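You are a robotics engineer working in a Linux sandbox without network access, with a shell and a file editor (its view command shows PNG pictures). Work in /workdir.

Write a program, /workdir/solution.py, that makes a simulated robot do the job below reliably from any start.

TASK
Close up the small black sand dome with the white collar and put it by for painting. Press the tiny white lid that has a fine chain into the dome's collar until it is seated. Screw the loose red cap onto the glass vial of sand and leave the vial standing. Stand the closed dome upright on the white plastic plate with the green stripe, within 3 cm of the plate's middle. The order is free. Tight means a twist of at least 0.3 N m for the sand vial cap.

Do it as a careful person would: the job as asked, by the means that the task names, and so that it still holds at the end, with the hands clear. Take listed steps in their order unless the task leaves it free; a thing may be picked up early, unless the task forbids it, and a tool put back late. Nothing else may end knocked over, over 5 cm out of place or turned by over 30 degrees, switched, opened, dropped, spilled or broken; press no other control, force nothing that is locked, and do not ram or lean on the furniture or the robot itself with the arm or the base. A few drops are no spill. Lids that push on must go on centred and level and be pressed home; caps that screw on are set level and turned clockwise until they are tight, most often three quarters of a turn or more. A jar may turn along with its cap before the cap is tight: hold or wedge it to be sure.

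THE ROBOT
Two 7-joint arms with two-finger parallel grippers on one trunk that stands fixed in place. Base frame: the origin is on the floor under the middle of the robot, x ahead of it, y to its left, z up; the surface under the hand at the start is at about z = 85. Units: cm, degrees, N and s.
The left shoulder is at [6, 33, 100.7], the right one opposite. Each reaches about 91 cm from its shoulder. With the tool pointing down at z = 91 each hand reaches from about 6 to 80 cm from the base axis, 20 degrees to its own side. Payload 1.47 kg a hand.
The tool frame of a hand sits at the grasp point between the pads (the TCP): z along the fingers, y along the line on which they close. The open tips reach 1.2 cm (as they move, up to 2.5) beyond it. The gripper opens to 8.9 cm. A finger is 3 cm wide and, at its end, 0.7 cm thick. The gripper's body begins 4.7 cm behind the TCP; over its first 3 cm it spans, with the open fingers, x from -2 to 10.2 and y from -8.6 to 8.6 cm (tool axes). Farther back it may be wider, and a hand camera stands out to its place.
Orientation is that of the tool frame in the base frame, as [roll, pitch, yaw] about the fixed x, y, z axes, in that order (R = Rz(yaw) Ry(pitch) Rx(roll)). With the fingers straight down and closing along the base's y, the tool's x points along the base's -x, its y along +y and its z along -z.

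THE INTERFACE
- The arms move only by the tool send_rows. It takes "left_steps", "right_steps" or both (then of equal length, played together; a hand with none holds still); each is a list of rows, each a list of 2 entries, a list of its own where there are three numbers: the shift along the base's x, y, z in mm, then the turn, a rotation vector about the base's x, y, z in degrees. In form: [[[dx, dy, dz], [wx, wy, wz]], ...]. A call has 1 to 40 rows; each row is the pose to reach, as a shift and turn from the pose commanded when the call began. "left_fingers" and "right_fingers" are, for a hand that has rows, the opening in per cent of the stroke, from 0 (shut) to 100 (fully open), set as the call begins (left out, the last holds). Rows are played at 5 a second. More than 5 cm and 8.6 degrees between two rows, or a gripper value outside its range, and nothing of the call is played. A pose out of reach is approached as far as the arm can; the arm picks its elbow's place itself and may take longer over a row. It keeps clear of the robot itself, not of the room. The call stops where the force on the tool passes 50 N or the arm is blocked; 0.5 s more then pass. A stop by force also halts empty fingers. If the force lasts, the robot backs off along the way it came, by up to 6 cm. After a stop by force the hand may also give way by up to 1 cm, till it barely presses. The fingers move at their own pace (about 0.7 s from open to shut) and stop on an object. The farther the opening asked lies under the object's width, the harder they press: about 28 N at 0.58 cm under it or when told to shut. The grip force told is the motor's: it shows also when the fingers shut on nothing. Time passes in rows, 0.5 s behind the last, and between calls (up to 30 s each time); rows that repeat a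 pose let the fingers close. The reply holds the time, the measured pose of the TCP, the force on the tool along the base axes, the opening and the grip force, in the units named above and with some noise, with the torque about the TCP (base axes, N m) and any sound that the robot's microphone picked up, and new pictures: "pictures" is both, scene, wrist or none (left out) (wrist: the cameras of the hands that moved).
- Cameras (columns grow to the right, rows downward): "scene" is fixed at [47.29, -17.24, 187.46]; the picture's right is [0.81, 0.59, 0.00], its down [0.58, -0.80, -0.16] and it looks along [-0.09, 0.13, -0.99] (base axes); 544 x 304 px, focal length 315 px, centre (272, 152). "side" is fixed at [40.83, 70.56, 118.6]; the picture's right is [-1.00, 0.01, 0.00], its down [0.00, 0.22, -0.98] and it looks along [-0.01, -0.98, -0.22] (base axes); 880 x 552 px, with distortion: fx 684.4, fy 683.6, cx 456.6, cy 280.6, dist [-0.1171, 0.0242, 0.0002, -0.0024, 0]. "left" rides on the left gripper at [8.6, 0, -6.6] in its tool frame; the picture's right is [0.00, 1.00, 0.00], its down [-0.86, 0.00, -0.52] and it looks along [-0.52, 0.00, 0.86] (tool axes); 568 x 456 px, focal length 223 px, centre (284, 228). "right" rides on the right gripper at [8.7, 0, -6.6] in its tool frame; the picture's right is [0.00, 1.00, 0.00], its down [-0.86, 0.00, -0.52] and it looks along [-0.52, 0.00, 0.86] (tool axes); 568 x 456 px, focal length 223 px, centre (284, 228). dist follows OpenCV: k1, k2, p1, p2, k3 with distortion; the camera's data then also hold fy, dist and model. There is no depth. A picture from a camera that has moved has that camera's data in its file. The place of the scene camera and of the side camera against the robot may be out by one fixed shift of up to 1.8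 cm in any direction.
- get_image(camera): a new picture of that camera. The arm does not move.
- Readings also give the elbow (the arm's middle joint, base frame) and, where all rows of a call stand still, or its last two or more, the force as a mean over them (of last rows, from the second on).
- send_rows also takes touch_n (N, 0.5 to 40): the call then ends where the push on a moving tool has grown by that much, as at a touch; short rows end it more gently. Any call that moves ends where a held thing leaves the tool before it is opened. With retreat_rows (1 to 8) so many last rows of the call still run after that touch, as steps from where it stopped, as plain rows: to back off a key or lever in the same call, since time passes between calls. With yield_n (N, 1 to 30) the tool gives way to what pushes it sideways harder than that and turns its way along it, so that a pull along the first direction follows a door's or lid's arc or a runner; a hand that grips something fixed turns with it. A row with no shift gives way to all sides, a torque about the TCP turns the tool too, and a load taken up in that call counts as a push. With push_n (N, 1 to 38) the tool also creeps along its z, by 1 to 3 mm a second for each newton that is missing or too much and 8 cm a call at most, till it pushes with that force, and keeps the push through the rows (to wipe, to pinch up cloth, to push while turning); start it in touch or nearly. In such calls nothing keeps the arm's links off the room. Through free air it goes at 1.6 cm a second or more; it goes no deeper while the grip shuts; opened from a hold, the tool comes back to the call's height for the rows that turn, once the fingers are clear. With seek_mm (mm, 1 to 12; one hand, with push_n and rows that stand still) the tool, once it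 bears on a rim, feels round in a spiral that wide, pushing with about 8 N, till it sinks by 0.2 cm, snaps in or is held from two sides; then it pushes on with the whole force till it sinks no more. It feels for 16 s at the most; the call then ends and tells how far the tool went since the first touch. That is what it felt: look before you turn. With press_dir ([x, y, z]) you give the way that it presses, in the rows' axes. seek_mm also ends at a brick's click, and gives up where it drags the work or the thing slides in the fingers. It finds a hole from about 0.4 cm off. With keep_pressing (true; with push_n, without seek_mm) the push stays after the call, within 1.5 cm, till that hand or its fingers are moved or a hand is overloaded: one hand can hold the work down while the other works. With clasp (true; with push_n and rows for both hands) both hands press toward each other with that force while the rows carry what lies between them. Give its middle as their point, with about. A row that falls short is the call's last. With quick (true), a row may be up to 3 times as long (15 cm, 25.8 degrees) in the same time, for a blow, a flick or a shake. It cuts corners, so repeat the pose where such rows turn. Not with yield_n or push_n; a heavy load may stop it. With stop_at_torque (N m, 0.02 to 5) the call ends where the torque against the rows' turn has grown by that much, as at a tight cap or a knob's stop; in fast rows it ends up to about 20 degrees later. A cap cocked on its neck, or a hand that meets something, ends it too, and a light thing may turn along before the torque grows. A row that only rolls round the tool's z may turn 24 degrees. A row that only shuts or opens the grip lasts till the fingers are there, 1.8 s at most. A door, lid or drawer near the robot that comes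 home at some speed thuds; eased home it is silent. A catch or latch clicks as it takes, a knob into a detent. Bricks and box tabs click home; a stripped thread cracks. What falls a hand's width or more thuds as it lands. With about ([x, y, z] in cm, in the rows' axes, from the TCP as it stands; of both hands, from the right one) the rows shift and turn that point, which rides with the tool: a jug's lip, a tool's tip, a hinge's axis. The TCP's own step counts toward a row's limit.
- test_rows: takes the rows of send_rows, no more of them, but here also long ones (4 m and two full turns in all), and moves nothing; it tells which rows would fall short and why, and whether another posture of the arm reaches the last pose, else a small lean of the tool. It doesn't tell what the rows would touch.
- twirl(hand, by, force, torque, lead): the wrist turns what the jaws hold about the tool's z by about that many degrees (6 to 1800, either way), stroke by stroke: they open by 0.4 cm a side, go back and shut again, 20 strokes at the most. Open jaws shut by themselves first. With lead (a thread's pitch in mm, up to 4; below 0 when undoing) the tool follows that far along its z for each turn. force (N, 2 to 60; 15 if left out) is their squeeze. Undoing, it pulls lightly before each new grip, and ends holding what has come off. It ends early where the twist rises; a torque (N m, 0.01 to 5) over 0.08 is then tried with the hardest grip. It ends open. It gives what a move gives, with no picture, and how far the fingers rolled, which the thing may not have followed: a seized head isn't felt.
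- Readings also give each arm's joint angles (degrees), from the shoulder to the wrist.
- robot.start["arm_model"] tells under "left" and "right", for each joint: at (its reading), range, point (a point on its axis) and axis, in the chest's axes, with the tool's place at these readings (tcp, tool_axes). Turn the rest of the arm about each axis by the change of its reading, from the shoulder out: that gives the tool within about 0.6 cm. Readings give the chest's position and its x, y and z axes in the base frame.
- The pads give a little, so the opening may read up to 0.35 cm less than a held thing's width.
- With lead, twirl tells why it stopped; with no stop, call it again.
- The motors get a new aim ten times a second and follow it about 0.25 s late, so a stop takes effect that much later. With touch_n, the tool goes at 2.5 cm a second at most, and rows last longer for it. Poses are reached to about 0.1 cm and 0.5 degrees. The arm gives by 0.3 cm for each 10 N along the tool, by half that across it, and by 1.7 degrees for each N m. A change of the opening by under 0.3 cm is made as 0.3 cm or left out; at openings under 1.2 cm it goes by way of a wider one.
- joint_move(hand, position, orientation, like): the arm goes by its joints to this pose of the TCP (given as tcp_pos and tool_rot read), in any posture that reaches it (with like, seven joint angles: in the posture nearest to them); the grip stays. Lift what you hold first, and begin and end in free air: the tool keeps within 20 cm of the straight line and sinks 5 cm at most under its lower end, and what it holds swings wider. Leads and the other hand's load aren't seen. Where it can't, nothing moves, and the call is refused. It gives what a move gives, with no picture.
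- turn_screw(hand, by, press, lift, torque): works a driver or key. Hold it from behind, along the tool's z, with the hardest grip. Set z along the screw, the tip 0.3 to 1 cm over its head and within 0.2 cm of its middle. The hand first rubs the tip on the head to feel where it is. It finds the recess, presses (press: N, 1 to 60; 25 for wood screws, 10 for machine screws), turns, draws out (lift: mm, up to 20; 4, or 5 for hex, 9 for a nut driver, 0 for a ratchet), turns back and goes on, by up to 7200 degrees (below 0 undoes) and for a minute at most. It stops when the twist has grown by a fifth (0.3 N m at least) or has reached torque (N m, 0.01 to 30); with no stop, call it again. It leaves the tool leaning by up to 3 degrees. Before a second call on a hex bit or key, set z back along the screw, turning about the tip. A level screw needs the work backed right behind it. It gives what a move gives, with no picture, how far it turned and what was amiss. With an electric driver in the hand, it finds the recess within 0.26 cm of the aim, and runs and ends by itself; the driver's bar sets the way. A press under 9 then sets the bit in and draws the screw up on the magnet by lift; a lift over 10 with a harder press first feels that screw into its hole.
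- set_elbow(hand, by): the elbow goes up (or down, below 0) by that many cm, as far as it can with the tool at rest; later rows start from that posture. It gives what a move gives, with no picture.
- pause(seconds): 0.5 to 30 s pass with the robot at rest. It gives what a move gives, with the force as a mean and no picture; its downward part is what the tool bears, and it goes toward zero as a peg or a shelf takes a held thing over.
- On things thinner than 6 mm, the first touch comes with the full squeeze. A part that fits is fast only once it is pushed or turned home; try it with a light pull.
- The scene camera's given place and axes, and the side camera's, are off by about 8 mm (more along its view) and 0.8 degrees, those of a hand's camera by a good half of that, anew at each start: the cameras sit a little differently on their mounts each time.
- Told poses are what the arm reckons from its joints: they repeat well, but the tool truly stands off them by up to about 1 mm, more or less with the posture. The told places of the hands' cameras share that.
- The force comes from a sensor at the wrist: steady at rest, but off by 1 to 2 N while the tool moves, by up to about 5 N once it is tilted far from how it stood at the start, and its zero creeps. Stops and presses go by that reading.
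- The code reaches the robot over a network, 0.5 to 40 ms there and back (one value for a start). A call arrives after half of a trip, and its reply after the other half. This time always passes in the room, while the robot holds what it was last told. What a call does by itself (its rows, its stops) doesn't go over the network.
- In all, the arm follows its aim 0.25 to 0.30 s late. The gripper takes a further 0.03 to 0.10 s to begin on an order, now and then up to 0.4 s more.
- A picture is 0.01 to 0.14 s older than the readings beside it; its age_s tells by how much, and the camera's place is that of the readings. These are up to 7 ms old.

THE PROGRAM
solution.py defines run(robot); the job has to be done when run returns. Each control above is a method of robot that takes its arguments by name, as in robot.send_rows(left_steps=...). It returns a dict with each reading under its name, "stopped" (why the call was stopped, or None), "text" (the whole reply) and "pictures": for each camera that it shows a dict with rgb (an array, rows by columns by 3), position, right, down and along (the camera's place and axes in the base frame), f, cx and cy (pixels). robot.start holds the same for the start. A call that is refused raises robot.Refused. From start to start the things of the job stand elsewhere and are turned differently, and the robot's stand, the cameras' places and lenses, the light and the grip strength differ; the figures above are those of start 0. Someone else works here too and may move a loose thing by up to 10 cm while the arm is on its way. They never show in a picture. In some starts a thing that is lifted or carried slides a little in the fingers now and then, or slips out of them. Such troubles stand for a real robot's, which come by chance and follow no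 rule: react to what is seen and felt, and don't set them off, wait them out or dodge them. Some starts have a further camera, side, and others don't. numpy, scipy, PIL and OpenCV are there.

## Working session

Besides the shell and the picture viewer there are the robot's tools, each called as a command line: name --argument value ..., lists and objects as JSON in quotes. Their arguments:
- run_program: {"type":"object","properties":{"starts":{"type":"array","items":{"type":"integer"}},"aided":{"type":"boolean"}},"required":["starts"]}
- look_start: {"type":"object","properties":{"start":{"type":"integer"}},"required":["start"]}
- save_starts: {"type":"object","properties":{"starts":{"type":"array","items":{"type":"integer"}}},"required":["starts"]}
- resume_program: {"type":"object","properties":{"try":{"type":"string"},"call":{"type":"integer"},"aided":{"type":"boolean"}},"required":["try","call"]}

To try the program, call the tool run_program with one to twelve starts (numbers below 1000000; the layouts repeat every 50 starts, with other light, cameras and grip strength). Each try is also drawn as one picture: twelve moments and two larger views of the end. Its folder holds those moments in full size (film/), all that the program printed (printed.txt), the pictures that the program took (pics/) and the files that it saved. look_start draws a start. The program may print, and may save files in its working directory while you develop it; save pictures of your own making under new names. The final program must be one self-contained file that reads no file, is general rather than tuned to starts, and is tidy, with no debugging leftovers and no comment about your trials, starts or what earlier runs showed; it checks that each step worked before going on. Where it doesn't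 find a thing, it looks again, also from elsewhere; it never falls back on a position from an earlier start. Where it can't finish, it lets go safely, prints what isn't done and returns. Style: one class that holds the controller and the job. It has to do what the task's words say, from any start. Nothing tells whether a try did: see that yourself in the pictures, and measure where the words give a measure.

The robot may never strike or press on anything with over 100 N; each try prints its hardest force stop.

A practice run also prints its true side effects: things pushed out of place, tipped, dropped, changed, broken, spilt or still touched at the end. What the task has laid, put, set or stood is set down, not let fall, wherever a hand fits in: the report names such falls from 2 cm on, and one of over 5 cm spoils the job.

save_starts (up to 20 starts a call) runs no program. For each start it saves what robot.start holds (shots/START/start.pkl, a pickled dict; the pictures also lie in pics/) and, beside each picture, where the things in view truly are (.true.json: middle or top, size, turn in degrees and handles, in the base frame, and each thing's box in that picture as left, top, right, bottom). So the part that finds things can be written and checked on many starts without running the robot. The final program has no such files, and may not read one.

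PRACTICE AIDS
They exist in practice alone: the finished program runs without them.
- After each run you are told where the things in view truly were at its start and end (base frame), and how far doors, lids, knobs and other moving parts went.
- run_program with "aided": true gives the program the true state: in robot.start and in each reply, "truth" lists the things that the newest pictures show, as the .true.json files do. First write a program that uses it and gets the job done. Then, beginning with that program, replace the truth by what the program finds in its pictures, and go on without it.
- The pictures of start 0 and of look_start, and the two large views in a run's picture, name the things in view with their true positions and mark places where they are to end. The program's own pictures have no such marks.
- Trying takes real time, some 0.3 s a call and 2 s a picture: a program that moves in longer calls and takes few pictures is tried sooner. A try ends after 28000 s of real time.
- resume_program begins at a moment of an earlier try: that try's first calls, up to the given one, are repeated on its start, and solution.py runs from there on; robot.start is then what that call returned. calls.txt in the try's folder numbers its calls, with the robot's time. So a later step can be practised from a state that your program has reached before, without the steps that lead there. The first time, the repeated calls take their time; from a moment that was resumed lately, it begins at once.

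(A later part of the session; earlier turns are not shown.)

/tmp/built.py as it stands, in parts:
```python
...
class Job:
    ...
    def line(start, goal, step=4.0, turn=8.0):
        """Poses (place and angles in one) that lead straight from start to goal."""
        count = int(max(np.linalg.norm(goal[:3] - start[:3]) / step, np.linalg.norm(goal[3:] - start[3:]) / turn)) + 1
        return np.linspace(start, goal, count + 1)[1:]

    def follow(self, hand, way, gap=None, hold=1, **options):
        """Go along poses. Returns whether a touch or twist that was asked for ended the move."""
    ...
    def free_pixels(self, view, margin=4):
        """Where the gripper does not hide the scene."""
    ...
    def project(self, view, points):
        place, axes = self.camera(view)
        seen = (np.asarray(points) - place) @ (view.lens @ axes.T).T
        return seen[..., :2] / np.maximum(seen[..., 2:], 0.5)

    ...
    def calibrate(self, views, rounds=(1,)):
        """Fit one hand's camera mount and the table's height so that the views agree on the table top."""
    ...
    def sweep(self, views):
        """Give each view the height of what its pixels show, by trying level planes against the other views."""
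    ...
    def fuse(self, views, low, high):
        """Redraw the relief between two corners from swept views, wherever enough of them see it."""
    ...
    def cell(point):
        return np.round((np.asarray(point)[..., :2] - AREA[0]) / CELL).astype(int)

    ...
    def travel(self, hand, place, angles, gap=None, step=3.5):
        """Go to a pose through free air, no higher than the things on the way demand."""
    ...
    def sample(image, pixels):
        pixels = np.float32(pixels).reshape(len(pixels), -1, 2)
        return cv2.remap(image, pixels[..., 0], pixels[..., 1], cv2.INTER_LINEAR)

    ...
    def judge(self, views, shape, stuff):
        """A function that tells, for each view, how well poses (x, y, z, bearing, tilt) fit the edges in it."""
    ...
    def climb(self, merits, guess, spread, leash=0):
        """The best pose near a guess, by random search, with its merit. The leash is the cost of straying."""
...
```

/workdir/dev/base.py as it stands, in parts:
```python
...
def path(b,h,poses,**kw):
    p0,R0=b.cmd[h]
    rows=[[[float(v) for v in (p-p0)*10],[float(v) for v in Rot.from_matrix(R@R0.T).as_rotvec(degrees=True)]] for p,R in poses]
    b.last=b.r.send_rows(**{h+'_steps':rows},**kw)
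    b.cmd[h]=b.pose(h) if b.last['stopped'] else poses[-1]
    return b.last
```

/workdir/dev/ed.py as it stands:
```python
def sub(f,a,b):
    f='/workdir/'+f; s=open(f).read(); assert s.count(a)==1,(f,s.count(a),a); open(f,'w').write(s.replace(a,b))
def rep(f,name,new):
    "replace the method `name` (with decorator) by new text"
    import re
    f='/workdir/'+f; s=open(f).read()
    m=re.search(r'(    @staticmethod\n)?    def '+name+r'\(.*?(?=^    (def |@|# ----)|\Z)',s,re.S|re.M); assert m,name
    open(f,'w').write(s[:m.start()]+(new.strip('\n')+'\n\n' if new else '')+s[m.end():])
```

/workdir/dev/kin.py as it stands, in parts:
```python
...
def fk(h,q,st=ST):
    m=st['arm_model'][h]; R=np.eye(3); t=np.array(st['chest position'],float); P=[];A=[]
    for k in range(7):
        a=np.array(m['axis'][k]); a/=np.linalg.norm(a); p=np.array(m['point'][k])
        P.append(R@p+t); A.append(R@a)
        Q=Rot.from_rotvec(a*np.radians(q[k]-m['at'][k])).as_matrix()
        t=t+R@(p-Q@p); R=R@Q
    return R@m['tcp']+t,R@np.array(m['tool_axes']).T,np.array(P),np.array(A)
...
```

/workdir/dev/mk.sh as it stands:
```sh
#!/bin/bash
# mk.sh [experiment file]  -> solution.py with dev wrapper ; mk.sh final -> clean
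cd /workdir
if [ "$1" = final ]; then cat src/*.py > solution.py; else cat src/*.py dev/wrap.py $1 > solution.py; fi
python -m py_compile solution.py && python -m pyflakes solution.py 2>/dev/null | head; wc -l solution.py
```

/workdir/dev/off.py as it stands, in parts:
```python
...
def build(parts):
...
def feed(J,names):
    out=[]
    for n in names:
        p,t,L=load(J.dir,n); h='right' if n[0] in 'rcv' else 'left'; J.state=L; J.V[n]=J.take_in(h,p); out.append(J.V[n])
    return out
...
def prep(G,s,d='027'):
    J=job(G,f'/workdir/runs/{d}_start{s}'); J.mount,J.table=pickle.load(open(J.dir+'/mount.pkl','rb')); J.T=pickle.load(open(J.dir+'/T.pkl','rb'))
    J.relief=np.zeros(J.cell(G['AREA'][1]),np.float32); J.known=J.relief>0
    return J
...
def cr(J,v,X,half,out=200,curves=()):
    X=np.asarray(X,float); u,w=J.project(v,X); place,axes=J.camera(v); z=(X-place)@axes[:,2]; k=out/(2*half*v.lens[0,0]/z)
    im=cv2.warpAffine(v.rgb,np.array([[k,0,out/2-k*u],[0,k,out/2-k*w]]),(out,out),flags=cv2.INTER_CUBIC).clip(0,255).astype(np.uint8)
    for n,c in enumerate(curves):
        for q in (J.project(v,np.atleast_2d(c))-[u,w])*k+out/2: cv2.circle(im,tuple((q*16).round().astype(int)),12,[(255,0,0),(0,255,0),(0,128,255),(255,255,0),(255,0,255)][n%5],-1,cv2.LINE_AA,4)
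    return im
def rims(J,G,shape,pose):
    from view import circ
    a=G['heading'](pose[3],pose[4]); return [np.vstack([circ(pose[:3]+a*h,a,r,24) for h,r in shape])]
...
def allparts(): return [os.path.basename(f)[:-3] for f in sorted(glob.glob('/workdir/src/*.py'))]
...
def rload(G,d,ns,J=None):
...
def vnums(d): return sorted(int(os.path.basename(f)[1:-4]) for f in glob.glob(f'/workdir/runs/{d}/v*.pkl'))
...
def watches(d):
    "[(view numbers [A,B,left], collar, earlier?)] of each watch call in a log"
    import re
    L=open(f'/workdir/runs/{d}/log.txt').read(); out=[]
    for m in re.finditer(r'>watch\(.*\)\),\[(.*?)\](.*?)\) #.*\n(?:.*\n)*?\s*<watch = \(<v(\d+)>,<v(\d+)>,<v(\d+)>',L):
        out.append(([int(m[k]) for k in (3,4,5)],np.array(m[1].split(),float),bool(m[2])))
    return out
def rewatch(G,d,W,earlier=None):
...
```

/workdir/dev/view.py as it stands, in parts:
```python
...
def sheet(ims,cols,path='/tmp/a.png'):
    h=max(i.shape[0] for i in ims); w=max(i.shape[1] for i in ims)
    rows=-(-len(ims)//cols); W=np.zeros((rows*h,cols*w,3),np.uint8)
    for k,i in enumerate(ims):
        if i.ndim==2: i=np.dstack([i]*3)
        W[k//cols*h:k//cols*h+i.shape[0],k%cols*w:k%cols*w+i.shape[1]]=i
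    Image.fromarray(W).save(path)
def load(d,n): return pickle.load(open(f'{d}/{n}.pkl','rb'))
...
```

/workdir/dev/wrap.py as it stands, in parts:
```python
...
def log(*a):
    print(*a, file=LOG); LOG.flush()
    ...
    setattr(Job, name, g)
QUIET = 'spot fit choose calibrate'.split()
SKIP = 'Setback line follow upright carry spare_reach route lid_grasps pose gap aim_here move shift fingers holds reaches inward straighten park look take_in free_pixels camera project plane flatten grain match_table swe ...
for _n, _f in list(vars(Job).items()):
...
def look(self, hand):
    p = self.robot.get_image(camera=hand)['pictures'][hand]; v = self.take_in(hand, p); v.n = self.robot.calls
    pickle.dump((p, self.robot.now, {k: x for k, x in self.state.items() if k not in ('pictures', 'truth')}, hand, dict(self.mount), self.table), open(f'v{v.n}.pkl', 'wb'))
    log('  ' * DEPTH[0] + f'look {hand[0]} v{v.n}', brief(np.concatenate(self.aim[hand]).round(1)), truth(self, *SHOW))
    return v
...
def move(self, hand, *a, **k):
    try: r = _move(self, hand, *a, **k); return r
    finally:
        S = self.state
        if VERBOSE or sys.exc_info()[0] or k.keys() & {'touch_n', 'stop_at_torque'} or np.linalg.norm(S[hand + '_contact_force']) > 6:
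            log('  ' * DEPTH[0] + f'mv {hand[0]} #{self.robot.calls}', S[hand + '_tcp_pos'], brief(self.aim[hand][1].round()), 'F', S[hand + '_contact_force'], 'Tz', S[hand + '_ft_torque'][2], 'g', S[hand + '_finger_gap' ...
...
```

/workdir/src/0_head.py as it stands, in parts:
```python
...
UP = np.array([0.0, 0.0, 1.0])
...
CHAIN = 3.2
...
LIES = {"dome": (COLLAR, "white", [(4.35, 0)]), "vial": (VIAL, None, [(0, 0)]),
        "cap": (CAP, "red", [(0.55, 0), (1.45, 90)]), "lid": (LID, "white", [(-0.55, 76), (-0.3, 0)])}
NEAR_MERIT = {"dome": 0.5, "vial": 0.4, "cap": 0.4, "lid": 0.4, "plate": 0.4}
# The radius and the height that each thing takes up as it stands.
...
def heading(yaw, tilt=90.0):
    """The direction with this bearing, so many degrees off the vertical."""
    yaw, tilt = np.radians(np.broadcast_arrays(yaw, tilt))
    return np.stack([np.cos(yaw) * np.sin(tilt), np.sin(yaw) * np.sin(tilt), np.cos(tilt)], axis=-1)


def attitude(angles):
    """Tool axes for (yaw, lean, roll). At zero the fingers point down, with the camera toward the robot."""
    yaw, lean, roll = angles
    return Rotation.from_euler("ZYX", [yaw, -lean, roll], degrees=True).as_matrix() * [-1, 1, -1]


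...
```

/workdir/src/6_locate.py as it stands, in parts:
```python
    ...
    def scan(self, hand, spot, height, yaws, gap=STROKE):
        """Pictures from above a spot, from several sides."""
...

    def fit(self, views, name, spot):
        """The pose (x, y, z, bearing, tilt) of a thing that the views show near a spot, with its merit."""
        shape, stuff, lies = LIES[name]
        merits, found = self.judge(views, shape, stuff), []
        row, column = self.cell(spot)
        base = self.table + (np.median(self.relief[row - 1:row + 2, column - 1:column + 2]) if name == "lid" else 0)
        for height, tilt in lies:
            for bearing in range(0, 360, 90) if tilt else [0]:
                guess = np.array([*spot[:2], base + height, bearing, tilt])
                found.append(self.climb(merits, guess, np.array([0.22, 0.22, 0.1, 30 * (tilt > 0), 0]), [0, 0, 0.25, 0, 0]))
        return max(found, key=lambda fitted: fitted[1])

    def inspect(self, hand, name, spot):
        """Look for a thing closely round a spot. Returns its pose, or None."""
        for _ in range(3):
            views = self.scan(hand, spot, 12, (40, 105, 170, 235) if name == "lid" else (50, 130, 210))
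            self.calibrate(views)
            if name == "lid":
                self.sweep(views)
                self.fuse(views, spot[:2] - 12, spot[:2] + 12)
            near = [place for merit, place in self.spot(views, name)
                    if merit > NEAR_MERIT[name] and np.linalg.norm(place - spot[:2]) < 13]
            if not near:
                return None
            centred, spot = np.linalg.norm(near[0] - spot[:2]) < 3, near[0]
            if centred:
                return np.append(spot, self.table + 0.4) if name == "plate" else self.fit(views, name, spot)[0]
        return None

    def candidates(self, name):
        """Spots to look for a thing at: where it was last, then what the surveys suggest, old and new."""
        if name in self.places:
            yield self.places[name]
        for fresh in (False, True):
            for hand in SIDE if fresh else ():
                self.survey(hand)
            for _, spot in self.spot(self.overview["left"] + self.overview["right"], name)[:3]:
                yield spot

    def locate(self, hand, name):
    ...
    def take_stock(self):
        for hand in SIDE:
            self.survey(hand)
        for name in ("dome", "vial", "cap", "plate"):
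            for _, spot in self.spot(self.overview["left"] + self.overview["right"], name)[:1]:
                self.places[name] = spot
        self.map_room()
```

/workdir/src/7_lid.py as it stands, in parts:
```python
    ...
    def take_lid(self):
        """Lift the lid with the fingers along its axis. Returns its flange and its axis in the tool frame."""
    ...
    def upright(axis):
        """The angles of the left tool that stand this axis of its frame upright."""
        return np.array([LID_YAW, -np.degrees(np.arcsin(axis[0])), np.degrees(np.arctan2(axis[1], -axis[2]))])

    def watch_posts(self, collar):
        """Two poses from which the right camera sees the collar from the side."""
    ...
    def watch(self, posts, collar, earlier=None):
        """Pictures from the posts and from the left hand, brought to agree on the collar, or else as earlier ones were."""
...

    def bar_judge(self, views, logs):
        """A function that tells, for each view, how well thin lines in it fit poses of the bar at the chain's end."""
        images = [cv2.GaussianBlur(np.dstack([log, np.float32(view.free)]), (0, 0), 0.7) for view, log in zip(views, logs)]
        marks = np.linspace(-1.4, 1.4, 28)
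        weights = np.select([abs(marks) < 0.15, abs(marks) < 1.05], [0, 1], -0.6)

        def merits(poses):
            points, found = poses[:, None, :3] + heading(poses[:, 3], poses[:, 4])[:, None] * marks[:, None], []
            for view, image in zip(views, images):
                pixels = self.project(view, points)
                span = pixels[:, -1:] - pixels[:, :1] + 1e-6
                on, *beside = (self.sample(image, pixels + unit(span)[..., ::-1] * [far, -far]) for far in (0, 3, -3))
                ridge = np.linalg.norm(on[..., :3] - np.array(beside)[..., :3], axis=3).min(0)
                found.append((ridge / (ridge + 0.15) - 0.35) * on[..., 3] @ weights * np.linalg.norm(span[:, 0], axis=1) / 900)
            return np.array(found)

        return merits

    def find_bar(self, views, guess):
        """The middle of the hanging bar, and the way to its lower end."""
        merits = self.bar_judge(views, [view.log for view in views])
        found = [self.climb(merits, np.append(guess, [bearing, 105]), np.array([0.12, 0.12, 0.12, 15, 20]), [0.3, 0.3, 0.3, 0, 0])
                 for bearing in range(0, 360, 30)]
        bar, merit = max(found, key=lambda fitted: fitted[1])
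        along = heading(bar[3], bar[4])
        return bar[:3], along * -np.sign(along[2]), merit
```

```bash
cd /workdir/dev; cat > t2.py <<'E'
from ed import *
rep('src/6_locate.py','fit','''
    def fit(self, views, name, spot):
        """The pose (x, y, z, bearing, tilt) of a thing that the views show near a spot, with its merit."""
        if name == "plate":
            return np.append(spot, self.table + 0.4), 1
        shape, stuff, lies = LIES[name]
        pixels = [self.project(view, [[*spot, self.table + 1]]) for view in views]
        views = [view for view, pixel in zip(views, pixels) if self.sample(view.free, pixel)[0, 0]][:4] or views
        merits, found, base = self.judge(views, shape, stuff), [], self.table
        if name == "lid":
            base += ndimage.median_filter(self.relief, 3)[tuple(self.cell(spot))]
        for height, tilt in lies:
            for bearing in range(0, 360, 90) if tilt else [0]:
                guess = np.array([*spot, base + height, bearing, tilt])
                found.append(self.climb(merits, guess, np.array([0.22, 0.22, 0.1, 30 * (tilt > 0), 0]), [0, 0, 0.25, 0, 0]))
        return max(found, key=lambda fitted: fitted[1])

    def find(self, views, name, near=(6, 0), within=80):
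        """Poses that the thing may have, as far as these views tell, with their merit, the best first."""
        found = []
        for merit, spot in [found for found in self.spot(views, name) if np.linalg.norm(found[1] - near) < within][:5]:
            pose, shaped = self.fit(views, name, spot)
            found.append((merit * shaped, pose))
        return sorted(found, key=lambda rated: -rated[0])

    def has_chain(self, views, lid):
        """Whether a chain or its bar lies beside the lid."""
        merits, guess = self.bar_judge(views), lid[:3] - 1.5 * heading(lid[3]) * (lid[4] > 30) - 0.5 * UP
        return any(self.climb(merits, np.append(guess, [bearing, 90]), np.array([1, 1, 0.05, 30, 0]),
                              [0.01, 0.01, 1, 0, 0])[1] > 0.08 for bearing in range(0, 180, 30))
''')
rep('src/6_locate.py','inspect','''
    def inspect(self, hand, name, spot):
        """Look for a thing closely round a spot. Returns its pose, or None."""
        for _ in range(3):
            views = self.scan(hand, spot, 12, (40, 105, 170, 235) if name == "lid" else (50, 130, 210))
            self.calibrate(views)
            if name == "lid":
                self.sweep(views)
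                self.fuse(views, spot[:2] - 12, spot[:2] + 12)
            near = [pose for merit, pose in self.find(views, name, spot[:2], 13)
                    if merit > NEAR_MERIT[name] and (name != "lid" or self.has_chain(views, pose))]
            if not near:
                return None
            if np.linalg.norm(near[0][:2] - spot[:2]) < 3:
                return near[0]
            spot = near[0]
        return None
''')
sub('src/6_locate.py','''for _, spot in self.spot(self.overview["left"] + self.overview["right"], name)[:3]:
                yield spot''','''for _, pose in self.find(self.overview["left"] + self.overview["right"], name)[:3]:
                yield pose''')
sub('src/6_locate.py','''for _, spot in self.spot(self.overview["left"] + self.overview["right"], name)[:1]:
                self.places[name] = spot''','''for _, pose in self.find(self.overview["left"] + self.overview["right"], name)[:1]:
                self.places[name] = pose''')
sub('src/0_head.py','NEAR_MERIT = {"dome": 0.5, "vial": 0.4, "cap": 0.4, "lid": 0.4, "plate": 0.4}','NEAR_MERIT = {"dome": 0.2, "vial": 0.08, "cap": 0.12, "lid": 0.12, "plate": 0.4}')
sub('src/7_lid.py','def bar_judge(self, views, logs)','def bar_judge(self, views)')
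sub('src/7_lid.py','[cv2.GaussianBlur(np.dstack([log, np.float32(view.free)]), (0, 0), 0.7) for view, log in zip(views, logs)]','[cv2.GaussianBlur(np.dstack([view.log, np.float32(view.free)]), (0, 0), 0.7) for view in views]')
sub('src/7_lid.py','self.bar_judge(views, [view.log for view in views])','self.bar_judge(views)')
sub('dev/wrap.py',"QUIET = 'spot fit choose calibrate'.split()","QUIET = 'find choose has_chain'.split()")
sub('dev/wrap.py',"SKIP = 'Setback ","SKIP = 'spot fit calibrate bar_judge span Setback ")
E
python t2.py; cat > /tmp/x.py <<'E'
SHOW=('toggle','dome')
def main(J):
    J.take_stock()
    collar=J.locate('left','dome')[:3]
    flange,axis=J.take_lid()
    posts=J.watch_posts(collar)
    a=J.upright(axis)
    over=collar+CHAIN*UP-attitude(a)@flange
    J.travel('left',over+2.2*UP,a,step=2)
    for k in range(4):
        J.move('left',over+1.8*UP,step=.3,hold=25)
        before=J.watch(posts,collar)
        c,d,m=J.find_bar(before,collar+1.8*UP); over=J.aim['left'][0]+collar-c
        u=d*[1,1,0]
        way=[np.concatenate(J.aim['left'])]
        for r,z,st in [(-.95,1,.3),(-.95,.1,.15),(.65,.1,.06),(0,-.5,.08),(0,-1.7,.15)]: way+=list(J.line(way[-1],np.r_[over+u*r+z*UP,a],st))
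        J.follow('left',np.array(way[1:]),hold=15)
        caught=False
        for z in (-1.7,-1.1,-.8,-.6,-.4,-.2,0,.2):
            J.move('left',over+z*UP,step=.1,hold=2); J.state=J.robot.pause(seconds=2); F=np.array(J.state['left_mean force'])
            J.look('right'); T=J.robot.T
            t=np.array(T['lid chain toggle']['centre'])-collar
            log('TUG',z,F,t,T['sand dome']['centre'],T['sand dome'].get('tilt'))
            if T['sand dome']['centre'][2]>87.45: caught=True; break
        if caught: break
    J.move('left',over-1.2*UP,step=.1,hold=2); J.watch(posts,collar)
E
./mk.sh /tmp/x.py
```

```text
872 solution.py
```

run_program --starts '[7,12,18]' --aided true

```text
start 7: the program ran to its end; ended at 195 s after 80 calls; force stops 0; side effects: sand dome/cap is still touched; picture: runs/036_start7/film.png
truly, at the start (base frame, cm): sand dome middle [46.4, -1.7, 87.2], turned -150.0 degrees; sand vial middle [47.5, 5.9, 88.3], turned 42.0 degrees; styrene plate middle [47.7, -21.4, 85.2], turned -87.0 degrees; sand vial cap middle [56.0, -18.0, 85.5], turned -90.0 degrees; brass wire offcut middle [61.0, 1.5, 85.2], turned -88.0 degrees; pin vice middle [61.7, -10.3, 85.4], turned 84.0 degrees; fine paint brush middle [64.9, -22.4, 85.3], turned 82.0 degrees; ruled memo pad middle [69.7, 18.5, 85.2], turned -128.0 degrees
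truly, at the end (base frame, cm): sand dome middle [45.8, -1.5, 87.2], turned -150.0 degrees; sand vial middle [47.5, 5.9, 88.3], turned 42.0 degrees; styrene plate middle [47.7, -21.4, 85.2], turned -87.0 degrees; chained dome lid middle [46.4, -1.5, 91.2], turned -115.0 degrees; brass wire offcut middle [61.0, 1.5, 85.2], turned -88.0 degrees; sand vial cap middle [56.0, -18.0, 85.5], turned -90.0 degrees; pin vice middle [61.7, -10.3, 85.4], turned 84.0 degrees; fine paint brush middle [64.9, -22.4, 85.3], turned 82.0 degrees; ruled memo pad middle [69.7, 18.5, 85.2], turned -128.0 degrees; soft dusting brush middle [69.5, -24.0, 85.5], turned 96.0 degrees; engine black jar lid middle [75.0, -13.0, 88.8], turned -90.0 degrees; engine black paint jar middle [75.0, -13.0, 87.0], turned -90.0 degrees; steam dome middle [74.5, 15.6, 89.4], turned -124.0 degrees; red marking pen middle [68.7, 27.6, 85.3], turned 136.0 degrees; sanding block middle [66.0, -40.0, 86.5], turned -82.0 degrees; small parts bag middle [72.4, 26.4, 85.2]
truly, parts that move: lid chain toggle turns from 0 (shut) to 110 (open) degrees: -9.2 at the start, -9.8 to 35.4 on the way, 9.1 at the end; smokebox door turns from 0 (shut) to 100 (open) degrees: 0 at the start, 0 to 0 on the way, 0 at the end; first driving wheels turns from 0 (shut) to 360 (open) degrees: -0 at the start, -0 to -0 on the way, -0 at the end; parts box lid turns from 0 (shut) to 105 (open) degrees: -0 at the start, -0 to -0 on the way, -0 at the end; first lid chain link turns from 0 (shut) to 110 (open) degrees: -44.1 at the start, -44.9 to -44 on the way, -44.7 at the end

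start 12: the program ran to its end; ended at 198 s after 80 calls; force stops 0; side effects: sand dome/cap is still touched; picture: runs/036_start12/film.png
truly, at the start (base frame, cm): sand dome middle [38.4, 14.4, 87.2], turned 119.0 degrees; sand vial middle [43.5, 1.6, 88.3], turned 83.0 degrees; styrene plate middle [36.2, -10.4, 85.2], turned -174.0 degrees; needle file middle [56.7, 43.5, 85.1], turned -86.0 degrees; sand vial cap middle [51.0, -13.0, 85.5], turned -90.0 degrees; red marking pen middle [63.7, 32.6, 85.3], turned 136.0 degrees; brass wire offcut middle [56.0, 6.5, 85.2], turned -88.0 degrees; ruled memo pad middle [64.7, 23.5, 85.2], turned -128.0 degrees; steam dome middle [69.4, 20.6, 89.4], turned -124.0 degrees; pin vice middle [56.7, -5.3, 85.4], turned 84.0 degrees; chained dome lid middle [68.6, 26.3, 86.0], turned 19.0 degrees; small parts bag middle [67.4, 31.4, 85.2]; glue cap middle [72.2, 28.7, 92.0], turned -78.0 degrees; silicone lid mould middle [63.0, 45.0, 86.6], turned -90.0 degrees; glue bottle middle [72.2, 28.7, 89.1], turned -78.0 degrees; fine paint brush middle [59.9, -17.3, 85.3], turned 82.0 degrees
truly, at the end (base frame, cm): sand dome middle [38.5, 14.3, 87.2], turned 117.0 degrees; sand vial middle [43.5, 1.6, 88.3], turned 83.0 degrees; styrene plate middle [36.2, -10.4, 85.2], turned -174.0 degrees; chained dome lid middle [38.5, 14.6, 91.0], turned -119.0 degrees; brass wire offcut middle [56.0, 6.5, 85.2], turned -88.0 degrees; pin vice middle [56.7, -5.3, 85.4], turned 84.0 degrees; sand vial cap middle [51.0, -13.0, 85.5], turned -90.0 degrees; ruled memo pad middle [64.7, 23.5, 85.2], turned -128.0 degrees; red marking pen middle [63.7, 32.6, 85.3], turned 136.0 degrees; steam dome middle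 [69.5, 20.6, 89.4], turned -124.0 degrees; fine paint brush middle [59.9, -17.3, 85.3], turned 82.0 degrees; needle file middle [56.7, 43.5, 85.1], turned -86.0 degrees; small parts bag middle [67.4, 31.4, 85.2]; engine black jar lid middle [70.0, -8.0, 88.8], turned -90.0 degrees; engine black paint jar middle [70.0, -8.0, 87.0], turned -90.0 degrees; soft dusting brush middle [64.5, -19.0, 85.5], turned 96.0 degrees
truly, parts that move: locomotive bell turns from 0 (shut) to 50 (open) degrees: 0 at the start, 0 to 0 on the way, 0 at the end; smokebox door turns from 0 (shut) to 100 (open) degrees: 0 at the start, 0 to 0 on the way, 0 at the end; lid chain toggle turns from 0 (shut) to 110 (open) degrees: -9.2 at the start, -36.5 to 16.3 on the way, 0.1 at the end; parts box lid turns from 0 (shut) to 105 (open) degrees: -0 at the start, -0 to -0 on the way, -0 at the end; second lid chain link turns from 0 (shut) to 110 (open) degrees: 0 at the start, 0 to 0 on the way, -0 at the end; first lid chain link turns from 0 (shut) to 110 (open) degrees: -46.8 at the start, -52.7 to -46.7 on the way, -46.7 at the end

start 18: the program ran to its end; ended at 193 s after 78 calls; force stops 0; side effects: sand dome/cap is still touched; picture: runs/036_start18/film.png
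truly, at the start (base frame, cm): sand dome middle [40.3, 7.2, 87.2], turned -152.0 degrees; sand vial middle [56.3, -30.1, 88.3], turned -57.0 degrees; styrene plate middle [43.5, -34.0, 85.2], turned -87.0 degrees; ruled memo pad middle [69.7, 13.5, 85.2], turned -128.0 degrees; pin vice middle [61.7, -15.3, 85.4], turned 84.0 degrees; steam dome middle [74.4, 10.6, 89.4], turned -124.0 degrees; red marking pen middle [68.7, 22.6, 85.3], turned 136.0 degrees; needle file middle [61.7, 33.5, 85.1], turned -86.0 degrees; sand vial cap middle [56.0, -23.0, 85.5], turned -90.0 degrees; glue cap middle [77.2, 18.7, 92.0], turned -78.0 degrees
truly, at the end (base frame, cm): sand dome middle [40.2, 7.2, 87.2], turned -150.0 degrees; sand vial middle [56.3, -30.1, 88.3], turned -57.0 degrees; styrene plate middle [43.5, -34.0, 85.2], turned -87.0 degrees; chained dome lid middle [40.3, 7.3, 91.0], turned -117.0 degrees; brass wire offcut middle [61.0, -3.5, 85.2], turned -88.0 degrees; sand vial cap middle [56.0, -23.0, 85.5], turned -90.0 degrees; pin vice middle [61.7, -15.3, 85.4], turned 84.0 degrees; ruled memo pad middle [69.7, 13.5, 85.2], turned -128.0 degrees; red marking pen middle [68.7, 22.6, 85.3], turned 136.0 degrees; needle file middle [61.7, 33.5, 85.1], turned -86.0 degrees; steam dome middle [74.4, 10.6, 89.4], turned -124.0 degrees; small parts bag middle [72.4, 21.4, 85.2]; fine paint brush middle [65.0, -27.3, 85.3], turned 82.0 degrees; glue cap middle [77.2, 18.7, 92.0], turned -78.0 degrees; glue bottle middle [77.2, 18.7, 89.1], turned -78.0 degrees; silicone lid mould middle [68.0, 35.0, 86.6], turned -90.0 degrees
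truly, parts that move: leading wheels turns from 0 (shut) to 360 (open) degrees: -0 at the start, -0 to -0 on the way, -0 at the end; smokebox door turns from 0 (shut) to 100 (open) degrees: 0 at the start, 0 to 0 on the way, 0 at the end; lid chain toggle turns from 0 (shut) to 110 (open) degrees: -9.2 at the start, -42.2 to 12.8 on the way, -41.2 at the end; parts box lid turns from 0 (shut) to 105 (open) degrees: -0 at the start, -0 to -0 on the way, -0 at the end
```

```bash
cd /workdir/runs; for s in 7 12 18; do echo == $s; grep -E "TUG|<find\(|has_chain|HEARD" 036_start$s/log.txt | sed 's/((<v.*>[.]*),/(/' | cut -c1-190; done; python - <<'E'
import pickle,glob
import os
f=sorted(glob.glob('/workdir/runs/036_start7/v*.pkl'),key=lambda f:int(os.path.basename(f)[1:-4]))[-5]
S=pickle.load(open(f,'rb'))[2]; print(S['text'])
E
```

```text
== 7
  <find(dome) = ((0.88,[46.35 -1.7  89.33  0.    0.  ]),(0.05,[ 27.47 -26.81  89.36   0.     0.  ]),(0.04,[27.6  27.16 89.38  0.    0.  ]),(0.04,[79.22 17.63 89.4   0.    0.  ])..) (0.7s)
  <find(vial) = ((0.32,[47.5   5.95 84.98  0.    0.  ]),(0.07,[ 74.53 -12.95  84.99   0.     0.  ]),(0.06,[77.18 26.11 85.02  0.    0.  ]),(0.04,[ 65.68 -34.91  85.     0.     0.  ])..) (1.2
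  <find(cap) = ((0.28,[ 55.95 -17.98  85.59   0.     0.  ]),(0.01,[ 66.43  30.1   86.43 228.01  90.  ])) (1.3s)
  <find(plate) = ((0.90,[ 47.8  -21.4   85.44])) (0.4s)
    <find(dome,[46.35 -1.7 ],13) = ((0.78,[46.35 -1.66 89.37  0.    0.  ])) (0.2s)
    <find(lid) = ((0.25,[73.59 21.47 86.12 86.58 76.  ]),(0.16,[ 66.39 -49.31  85.84 158.1   76.  ]),(0.00,[ 27.81 -40.02  84.86 120.33  76.  ]),(-0.01,[ 34.67 -49.12  85.91 357.62  76.  ]).
      <find(lid,[73.59 21.47],13) = ((0.41,[73.53 21.52 86.05 88.94 76.  ]),(-0.00,[ 83.14  20.58  85.91 100.56  76.  ])) (1.8s)
      <has_chain([73.53 21.52 86.05 88.94 76.  ]) = True (0.0s)
TUG -1.7 [-0.68  0.08 -1.23] [-0.05 -0.04 -1.67] [46.4, -1.7, 87.2] 0
TUG -1.1 [-0.69  0.14 -1.32] [-0.05 -0.04 -1.17] [46.4, -1.7, 87.2] 0
TUG -0.8 [-0.75  0.01 -1.56] [-0.15 -0.04 -0.87] [46.4, -1.7, 87.2] 1
TUG -0.6 [-0.63  0.1  -1.64] [-0.15 -0.04 -0.67] [46.3, -1.7, 87.4] 7
TUG -0.4 [-0.67  0.26 -1.63] [-0.15 -0.04 -0.47] [46.3, -1.7, 87.5] 12
== 12
  <find(dome) = ((0.87,[38.5  14.47 89.45  0.    0.  ]),(0.06,[79.93 24.84 89.43  0.    0.  ]),(0.05,[ 27.33 -27.1   89.48   0.     0.  ]),(0.02,[73.75 22.93 89.43  0.    0.  ])..) (0.7s)
  <find(vial) = ((0.24,[43.62  1.64 85.01  0.    0.  ]),(0.12,[71.87 31.39 85.22  0.    0.  ]),(0.08,[79.68 18.64 85.12  0.    0.  ]),(0.06,[71.2  40.81 85.19  0.    0.  ])..) (1.2s)
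  <find(cap) = ((0.26,[ 51.08 -12.97  85.6    0.     0.  ]),(0.01,[ 61.57  35.    86.59 230.14  90.  ])) (1.3s)
  <find(plate) = ((0.92,[ 36.4  -10.4   85.55])) (0.4s)
    <find(dome,[38.5  14.47],13) = ((0.72,[38.48 14.46 89.45  0.    0.  ])) (0.2s)
    <find(lid) = ((0.47,[68.57 26.5  86.21 97.41 76.  ]),(0.12,[81.16 16.03 96.22  0.    0.  ]),(0.02,[33.32 -8.86 84.54 68.77 76.  ]),(0.01,[ 30.37 -50.95  86.02 110.2   76.  ])..) (4.2s)
      <find(lid,[68.57 26.5 ],13) = ((0.31,[68.6  26.53 86.11 92.65 76.  ]),(0.04,[ 75.71  22.89  90.42 -87.27  76.  ]),(-0.01,[79.28 27.18 86.61  0.    0.  ])) (3.0s)
      <has_chain([68.6  26.53 86.11 92.65 76.  ]) = True (0.0s)
TUG -1.7 [-0.28  0.3   0.08] [-0.08 -0.06 -1.95] [38.4, 14.4, 87.2] 0
TUG -1.1 [-0.27  0.37 -0.2 ] [-0.08 -0.06 -1.35] [38.4, 14.4, 87.2] 0
TUG -0.8 [-0.17  0.46 -0.23] [-0.18  0.04 -1.05] [38.4, 14.4, 87.2] 0
TUG -0.6 [-0.2   0.36 -0.43] [-0.18  0.04 -0.85] [38.4, 14.4, 87.3] 2
TUG -0.4 [-0.29  0.28 -0.37] [-0.08 -0.06 -0.65] [38.4, 14.4, 87.5] 5
== 18
  <find(dome) = ((0.73,[40.41  7.19 89.27  0.    0.  ]),(0.05,[ 27.29 -27.11  89.31   0.     0.  ]),(0.03,[27.42 27.19 89.3   0.    0.  ]),(0.02,[79.47 12.82 89.26  0.    0.  ])..) (0.6s)
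  <find(vial) = ((0.21,[ 56.4  -30.03  84.94   0.     0.  ]),(0.07,[76.33 21.55 84.89  0.    0.  ]),(0.07,[ 75.05 -17.58  84.89   0.     0.  ]),(0.05,[76.61 31.2  84.91  0.    0.  ])..) (1.2
  <find(cap) = ((0.35,[ 56.13 -22.93  85.54   0.     0.  ])) (0.7s)
  <find(plate) = ((0.90,[ 43.6  -33.8   85.36])) (0.3s)
    <find(dome,[40.41  7.19],13) = ((0.66,[40.37  7.2  89.33  0.    0.  ])) (0.2s)
    <find(lid) = ((0.40,[73.8  16.54 86.04 86.28 76.  ]),(0.12,[ 64.68  48.54  85.51 300.95  76.  ]),(0.11,[63.08 53.47 85.73  0.    0.  ]),(0.04,[ 43.59 -32.78  84.4   85.22  76.  ])..) (4.
      <find(lid,[73.8  16.54],13) = ((0.31,[73.62 16.52 86.09 88.33 76.  ]),(0.00,[83.23 15.74 86.1  88.47 76.  ])) (1.6s)
      <has_chain([73.62 16.52 86.09 88.33 76.  ]) = True (0.0s)
TUG -1.7 [0.34 0.67 0.21] [-0.17 -0.1  -1.73] [40.3, 7.2, 87.2] 0
TUG -1.1 [-0.36  0.42 -0.14] [-0.17 -0.1  -1.13] [40.3, 7.2, 87.2] 0
TUG -0.8 [ 0.25  0.35 -0.19] [-0.17 -0.1  -0.83] [40.2, 7.2, 87.2] 0
TUG -0.6 [ 0.16  0.37 -0.16] [-0.17 -0.1  -0.63] [40.2, 7.2, 87.4] 3
TUG -0.4 [-0.17  0.38 -0.11] [-0.17 -0.1  -0.43] [40.2, 7.1, 87.6] 3
clock: 186.7
left_tcp_pos: [46.64, -0.06, 93.56]
left_tool_rot: [-165.0, 13.2, 100.1]
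left_contact_force: [-0.6, 0.1, -1.6]
left_mean force: [-0.63, 0.1, -1.64]
left_ft_torque: [-0.07, -0.02, 0.02]
left_finger_gap: 1.4
left_finger_force: 18.0
left_joint angles: [29.2, 13.8, 2.3, 106.1, 21.3, 64.6, 119.9]
left_elbow: [16.4, 26.89, 127.91]
right_tcp_pos: [37.76, -7.47, 93.03]
right_tool_rot: [-124.9, 0.0, 0.2]
right_contact_force: [-0.2, -1.2, 0.6]
right_mean force: [-0.15, -1.23, 0.64]
right_ft_torque: [0.06, -0.04, -0.01]
right_finger_gap: 0.0
right_finger_force: 22.4
right_joint angles: [-4.9, -15.6, 20.6, 150.9, 77.2, 59.8, -37.5]
right_elbow: [3.0, -30.9, 130.18]
chest position: [-0.02, -0.01, 100.7]
chest axes: [[1.0, 0.0, 0.0], [0.0, 1.0, 0.0], [0.0, 0.0, 1.0]]
```

```bash
cd /workdir/dev; cat > t.py <<'E'
from off import *
import re
G=build(allparts()); heading=G['heading']; UP=G['UP']; unit=G['unit']
for s in (7,12,18):
  d=f'036_start{s}'; W=watches(d); L=open(f'/workdir/runs/{d}/log.txt').read()
  J,V=rload(G,d,[int(n) for n in re.findall(r'look r v(\d+).*\nTUG',L)]); collar=W[0][1]; r=[]
  for v in V:
    f,m=J.climb(J.judge([v],G['COLLAR'],'white'),np.append(collar,[0,0]),np.array([.2,.2,.2,0,0]),[.1,.1,.1,0,0]); r.append((J.project(v,f[:3]),m))
  print(s,[(np.round(p-r[0][0],1).tolist(),round(float(m),2)) for p,m in r])
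# shape
sets=[]
for s in (5,3,22):
  d=f'034_start{s}'; W=watches(d)
  J,V,collar=rewatch(G,d,W[-1]); sets.append((J,V[:2],collar))
  J,V=rload(G,d,vnums(d)[-4:]); sets.append((J,V,collar))
def shape(p): return np.array([(p[0],p[1]),(-p[2],p[3]),(p[2],p[3]),(p[4],p[5]),(p[6],p[7])])
p=np.array([-.62,.55,.06,.71,.25,.6,.36,.35]); SH=shape(p)
MM=[J.judge(V,SH,'white') for J,V,c in sets]
poses=[np.r_[c+[.3,.35,.62],0,0] for J,V,c in sets]
rng=np.random.default_rng(0)
for it in range(5):
    SH[:]=shape(p)
    poses=[J.climb(m,q,np.array([.1,.1,.03,0,0])*(1 if it else 2),[0,0,.5,0,0])[0] for (J,V,c),m,q in zip(sets,MM,poses)]
    def f(p): SH[:]=shape(p); return np.mean([m(q[None]).mean() for m,q in zip(MM,poses)])
    best=f(p)
    for k in range(250):
        q=p+rng.normal(size=8)*.02*(rng.random(8)<.4); v=f(q)
        if v>best: p,best=q,v
    print(p,round(best,3))
SH[:]=shape(p); ims=[]
for (J,V,c),m,q in zip(sets,MM,poses):
    free,mm=J.climb(m,np.r_[c+.6*UP,0,0],np.array([.25,.25,.1,120,10]),[0,0,.1,0,0])
    print(q-np.r_[c,0,0],m(q[None]).T,'free',free-np.r_[c,0,0],round(mm,2))
    ims+=[cr(J,v,q[:3],1.3,230,[J.backp(v,q)] if 0 else rims(J,G,SH,q)) for v in V]
sheet(ims,6)
E
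python t.py
```

```text
7 [([0.0, 0.0], 0.37), ([-0.1, -0.1], 0.47), ([0.1, -0.7], 0.57), ([-2.6, -3.7], 0.54), ([-4.5, -8.0], 0.46)]
12 [([0.0, 0.0], 0.36), ([-0.0, -0.1], 0.52), ([-0.2, -0.1], 0.54), ([-0.7, -0.9], 0.56), ([-2.3, -2.5], 0.54)]
18 [([0.0, 0.0], 0.29), ([0.7, -0.0], 0.47), ([0.5, 2.0], 0.52), ([-2.7, 1.3], 0.49), ([-4.7, 0.6], 0.49)]
[-0.65  0.56  0.05  0.74  0.25  0.62  0.39  0.34] 0.555
[-0.66  0.56  0.03  0.74  0.25  0.62  0.39  0.34] 0.563
[-0.66  0.56  0.03  0.74  0.25  0.61  0.39  0.33] 0.564
[-0.66  0.56  0.03  0.74  0.25  0.61  0.39  0.32] 0.564
[-0.66  0.56  0.03  0.74  0.25  0.61  0.39  0.32] 0.564
[0.3  0.33 0.71 0.   0.  ] [[0.38 0.48]] free [ 0.3   0.34  0.71 23.68  1.18] 0.43
[0.28 0.28 0.67 0.   0.  ] [[0.55 0.43 0.5  0.65]] free [  0.28   0.28   0.66 -41.3   -2.8 ] 0.53
[0.19 0.41 0.69 0.   0.  ] [[0.54 0.55]] free [  0.19   0.42   0.68 164.53   0.68] 0.55
[0.21 0.39 0.7  0.   0.  ] [[0.63 0.84 0.73 0.75]] free [  0.21   0.39   0.71 119.9    3.58] 0.74
[0.3  0.4  0.71 0.   0.  ] [[0.31 0.42]] free [ 0.3   0.4   0.71 94.79  1.3 ] 0.37
[0.21 0.37 0.66 0.   0.  ] [[0.85 0.76 0.7  0.79]] free [ 0.22  0.37  0.67 60.24  1.61] 0.77
```

View /tmp/a.png

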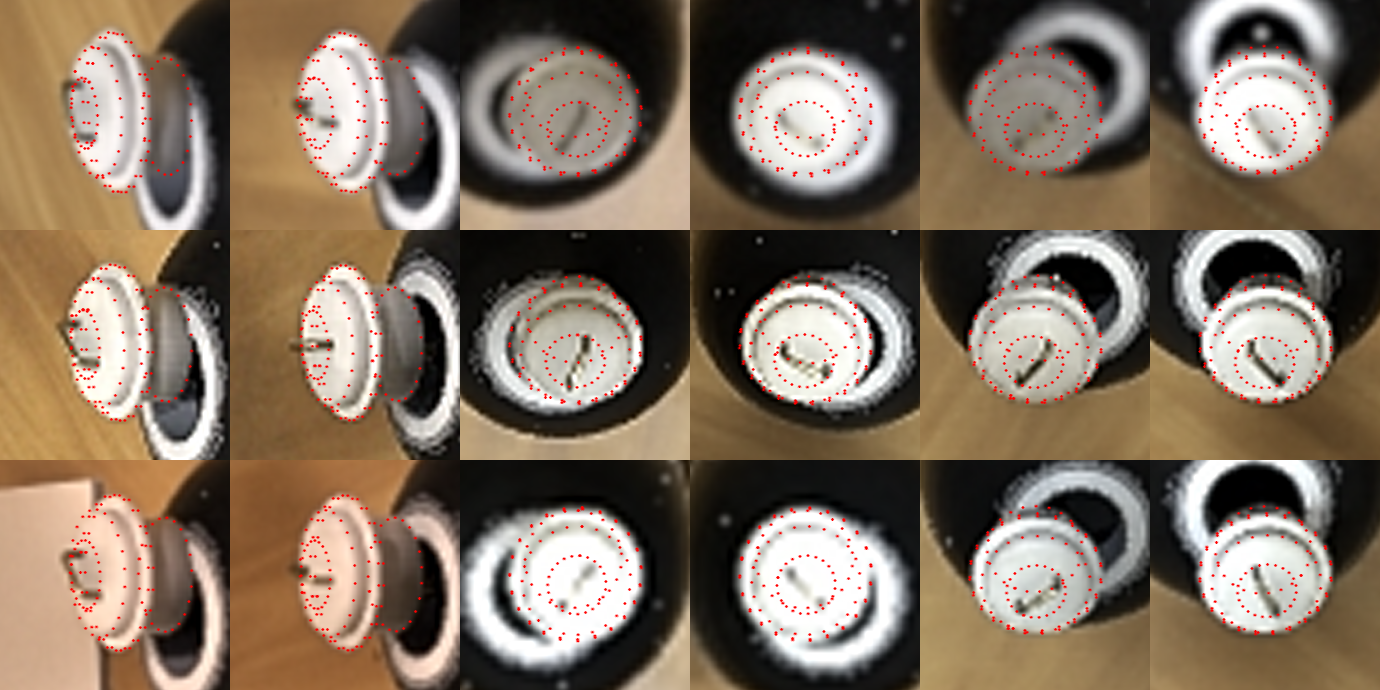

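```bash
cd /workdir/dev; cat > t.py <<'E'
from off import *
G=build(allparts()); UP=G['UP']
S=pickle.load(open('/workdir/shots/0/start.pkl','rb'))
for h in ('left','right'):
    m=S['arm_model'][h]; print(h,[j['range'] for j in (m['joints'] if 'joints' in m else [])] or m)
ims=[]
for s in (0,1,12):
    J=prep(G,s); V=feed(J,['vial0','vial1','vial2','cap0','cap1'])
    for v in V: v.free=J.free_pixels(v)
    for name,W,key in (('vial',V[:3],'sand vial'),('cap',V[3:],'sand vial cap')):
        t=J.T[key]; F=J.find(W,name,t[:2],13); print(s,name,t,[(round(float(m),2),p) for m,p in F[:2]])
        p=F[0][1]; ims+=[cr(J,v,p[:3]+UP*(4 if name=='vial' else 0),3.5 if name=='vial' else 2.2,260,rims(J,G,G[name.upper()],p)) for v in W]
sheet(ims,5)
E
python t.py | sed 's/array//g' | cut -c1-400
```

```text
left {'at': [40.93, -14.04, 7.16, 103.9, 1.72, 90.06, -132.18], 'range': [[-175.0, 175.0], [-116.0, 118.0], [-175.0, 175.0], [-3.0, 181.0], [-175.0, 175.0], [-95.0, 178.0], [-175.0, 175.0]], 'point': [[6.0, 33.0, 0.0], [6.0, 33.0, 0.0], [0.63, 37.66, 28.42], [4.02, 33.85, 29.69], [26.81, 8.29, 37.46], [26.81, 8.29, 37.46], [31.91, 2.66, 27.76]], 'axis': [[0.0, 0.0, -1.0], [0.6551, 0.7555, 0.0], [0
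right {'at': [74.14, -46.6, -36.08, 113.25, -26.37, 105.48, -140.03], 'range': [[-175.0, 175.0], [-116.0, 118.0], [-175.0, 175.0], [-3.0, 181.0], [-175.0, 175.0], [-95.0, 178.0], [-175.0, 175.0]], 'point': [[6.0, -33.0, 0.0], [6.0, -33.0, 0.0], [0.18, -53.48, 20.13], [3.95, -51.52, 23.21], [30.03, -34.16, 39.09], [30.03, -34.16, 39.09], [35.86, -29.27, 29.4]], 'axis': [[0.0, 0.0, 1.0], [-0.9619, 0
0 vial [ 33.6 -18.5  88.3] [(0.2, ([ 33.62, -18.44,  84.9 ,   0.  ,   0.  ]))]
0 cap [ 51.  -23.   85.5] [(0.56, ([ 51.01, -22.93,  85.55,   0.  ,   0.  ]))]
1 vial [ 49.5 -14.3  88.3] [(0.23, ([ 49.46, -14.26,  84.98,   0.  ,   0.  ]))]
1 cap [ 56.  -13.   85.5] [(0.65, ([ 55.96, -12.95,  85.67,   0.  ,   0.  ]))]
12 vial [43.5  1.6 88.3] [(0.23, ([43.59,  1.6 , 84.88,  0.  ,  0.  ]))]
12 cap [ 51.  -13.   85.5] [(0.52, ([ 51.05, -13.01,  85.51,   0.  ,   0.  ]))]
```

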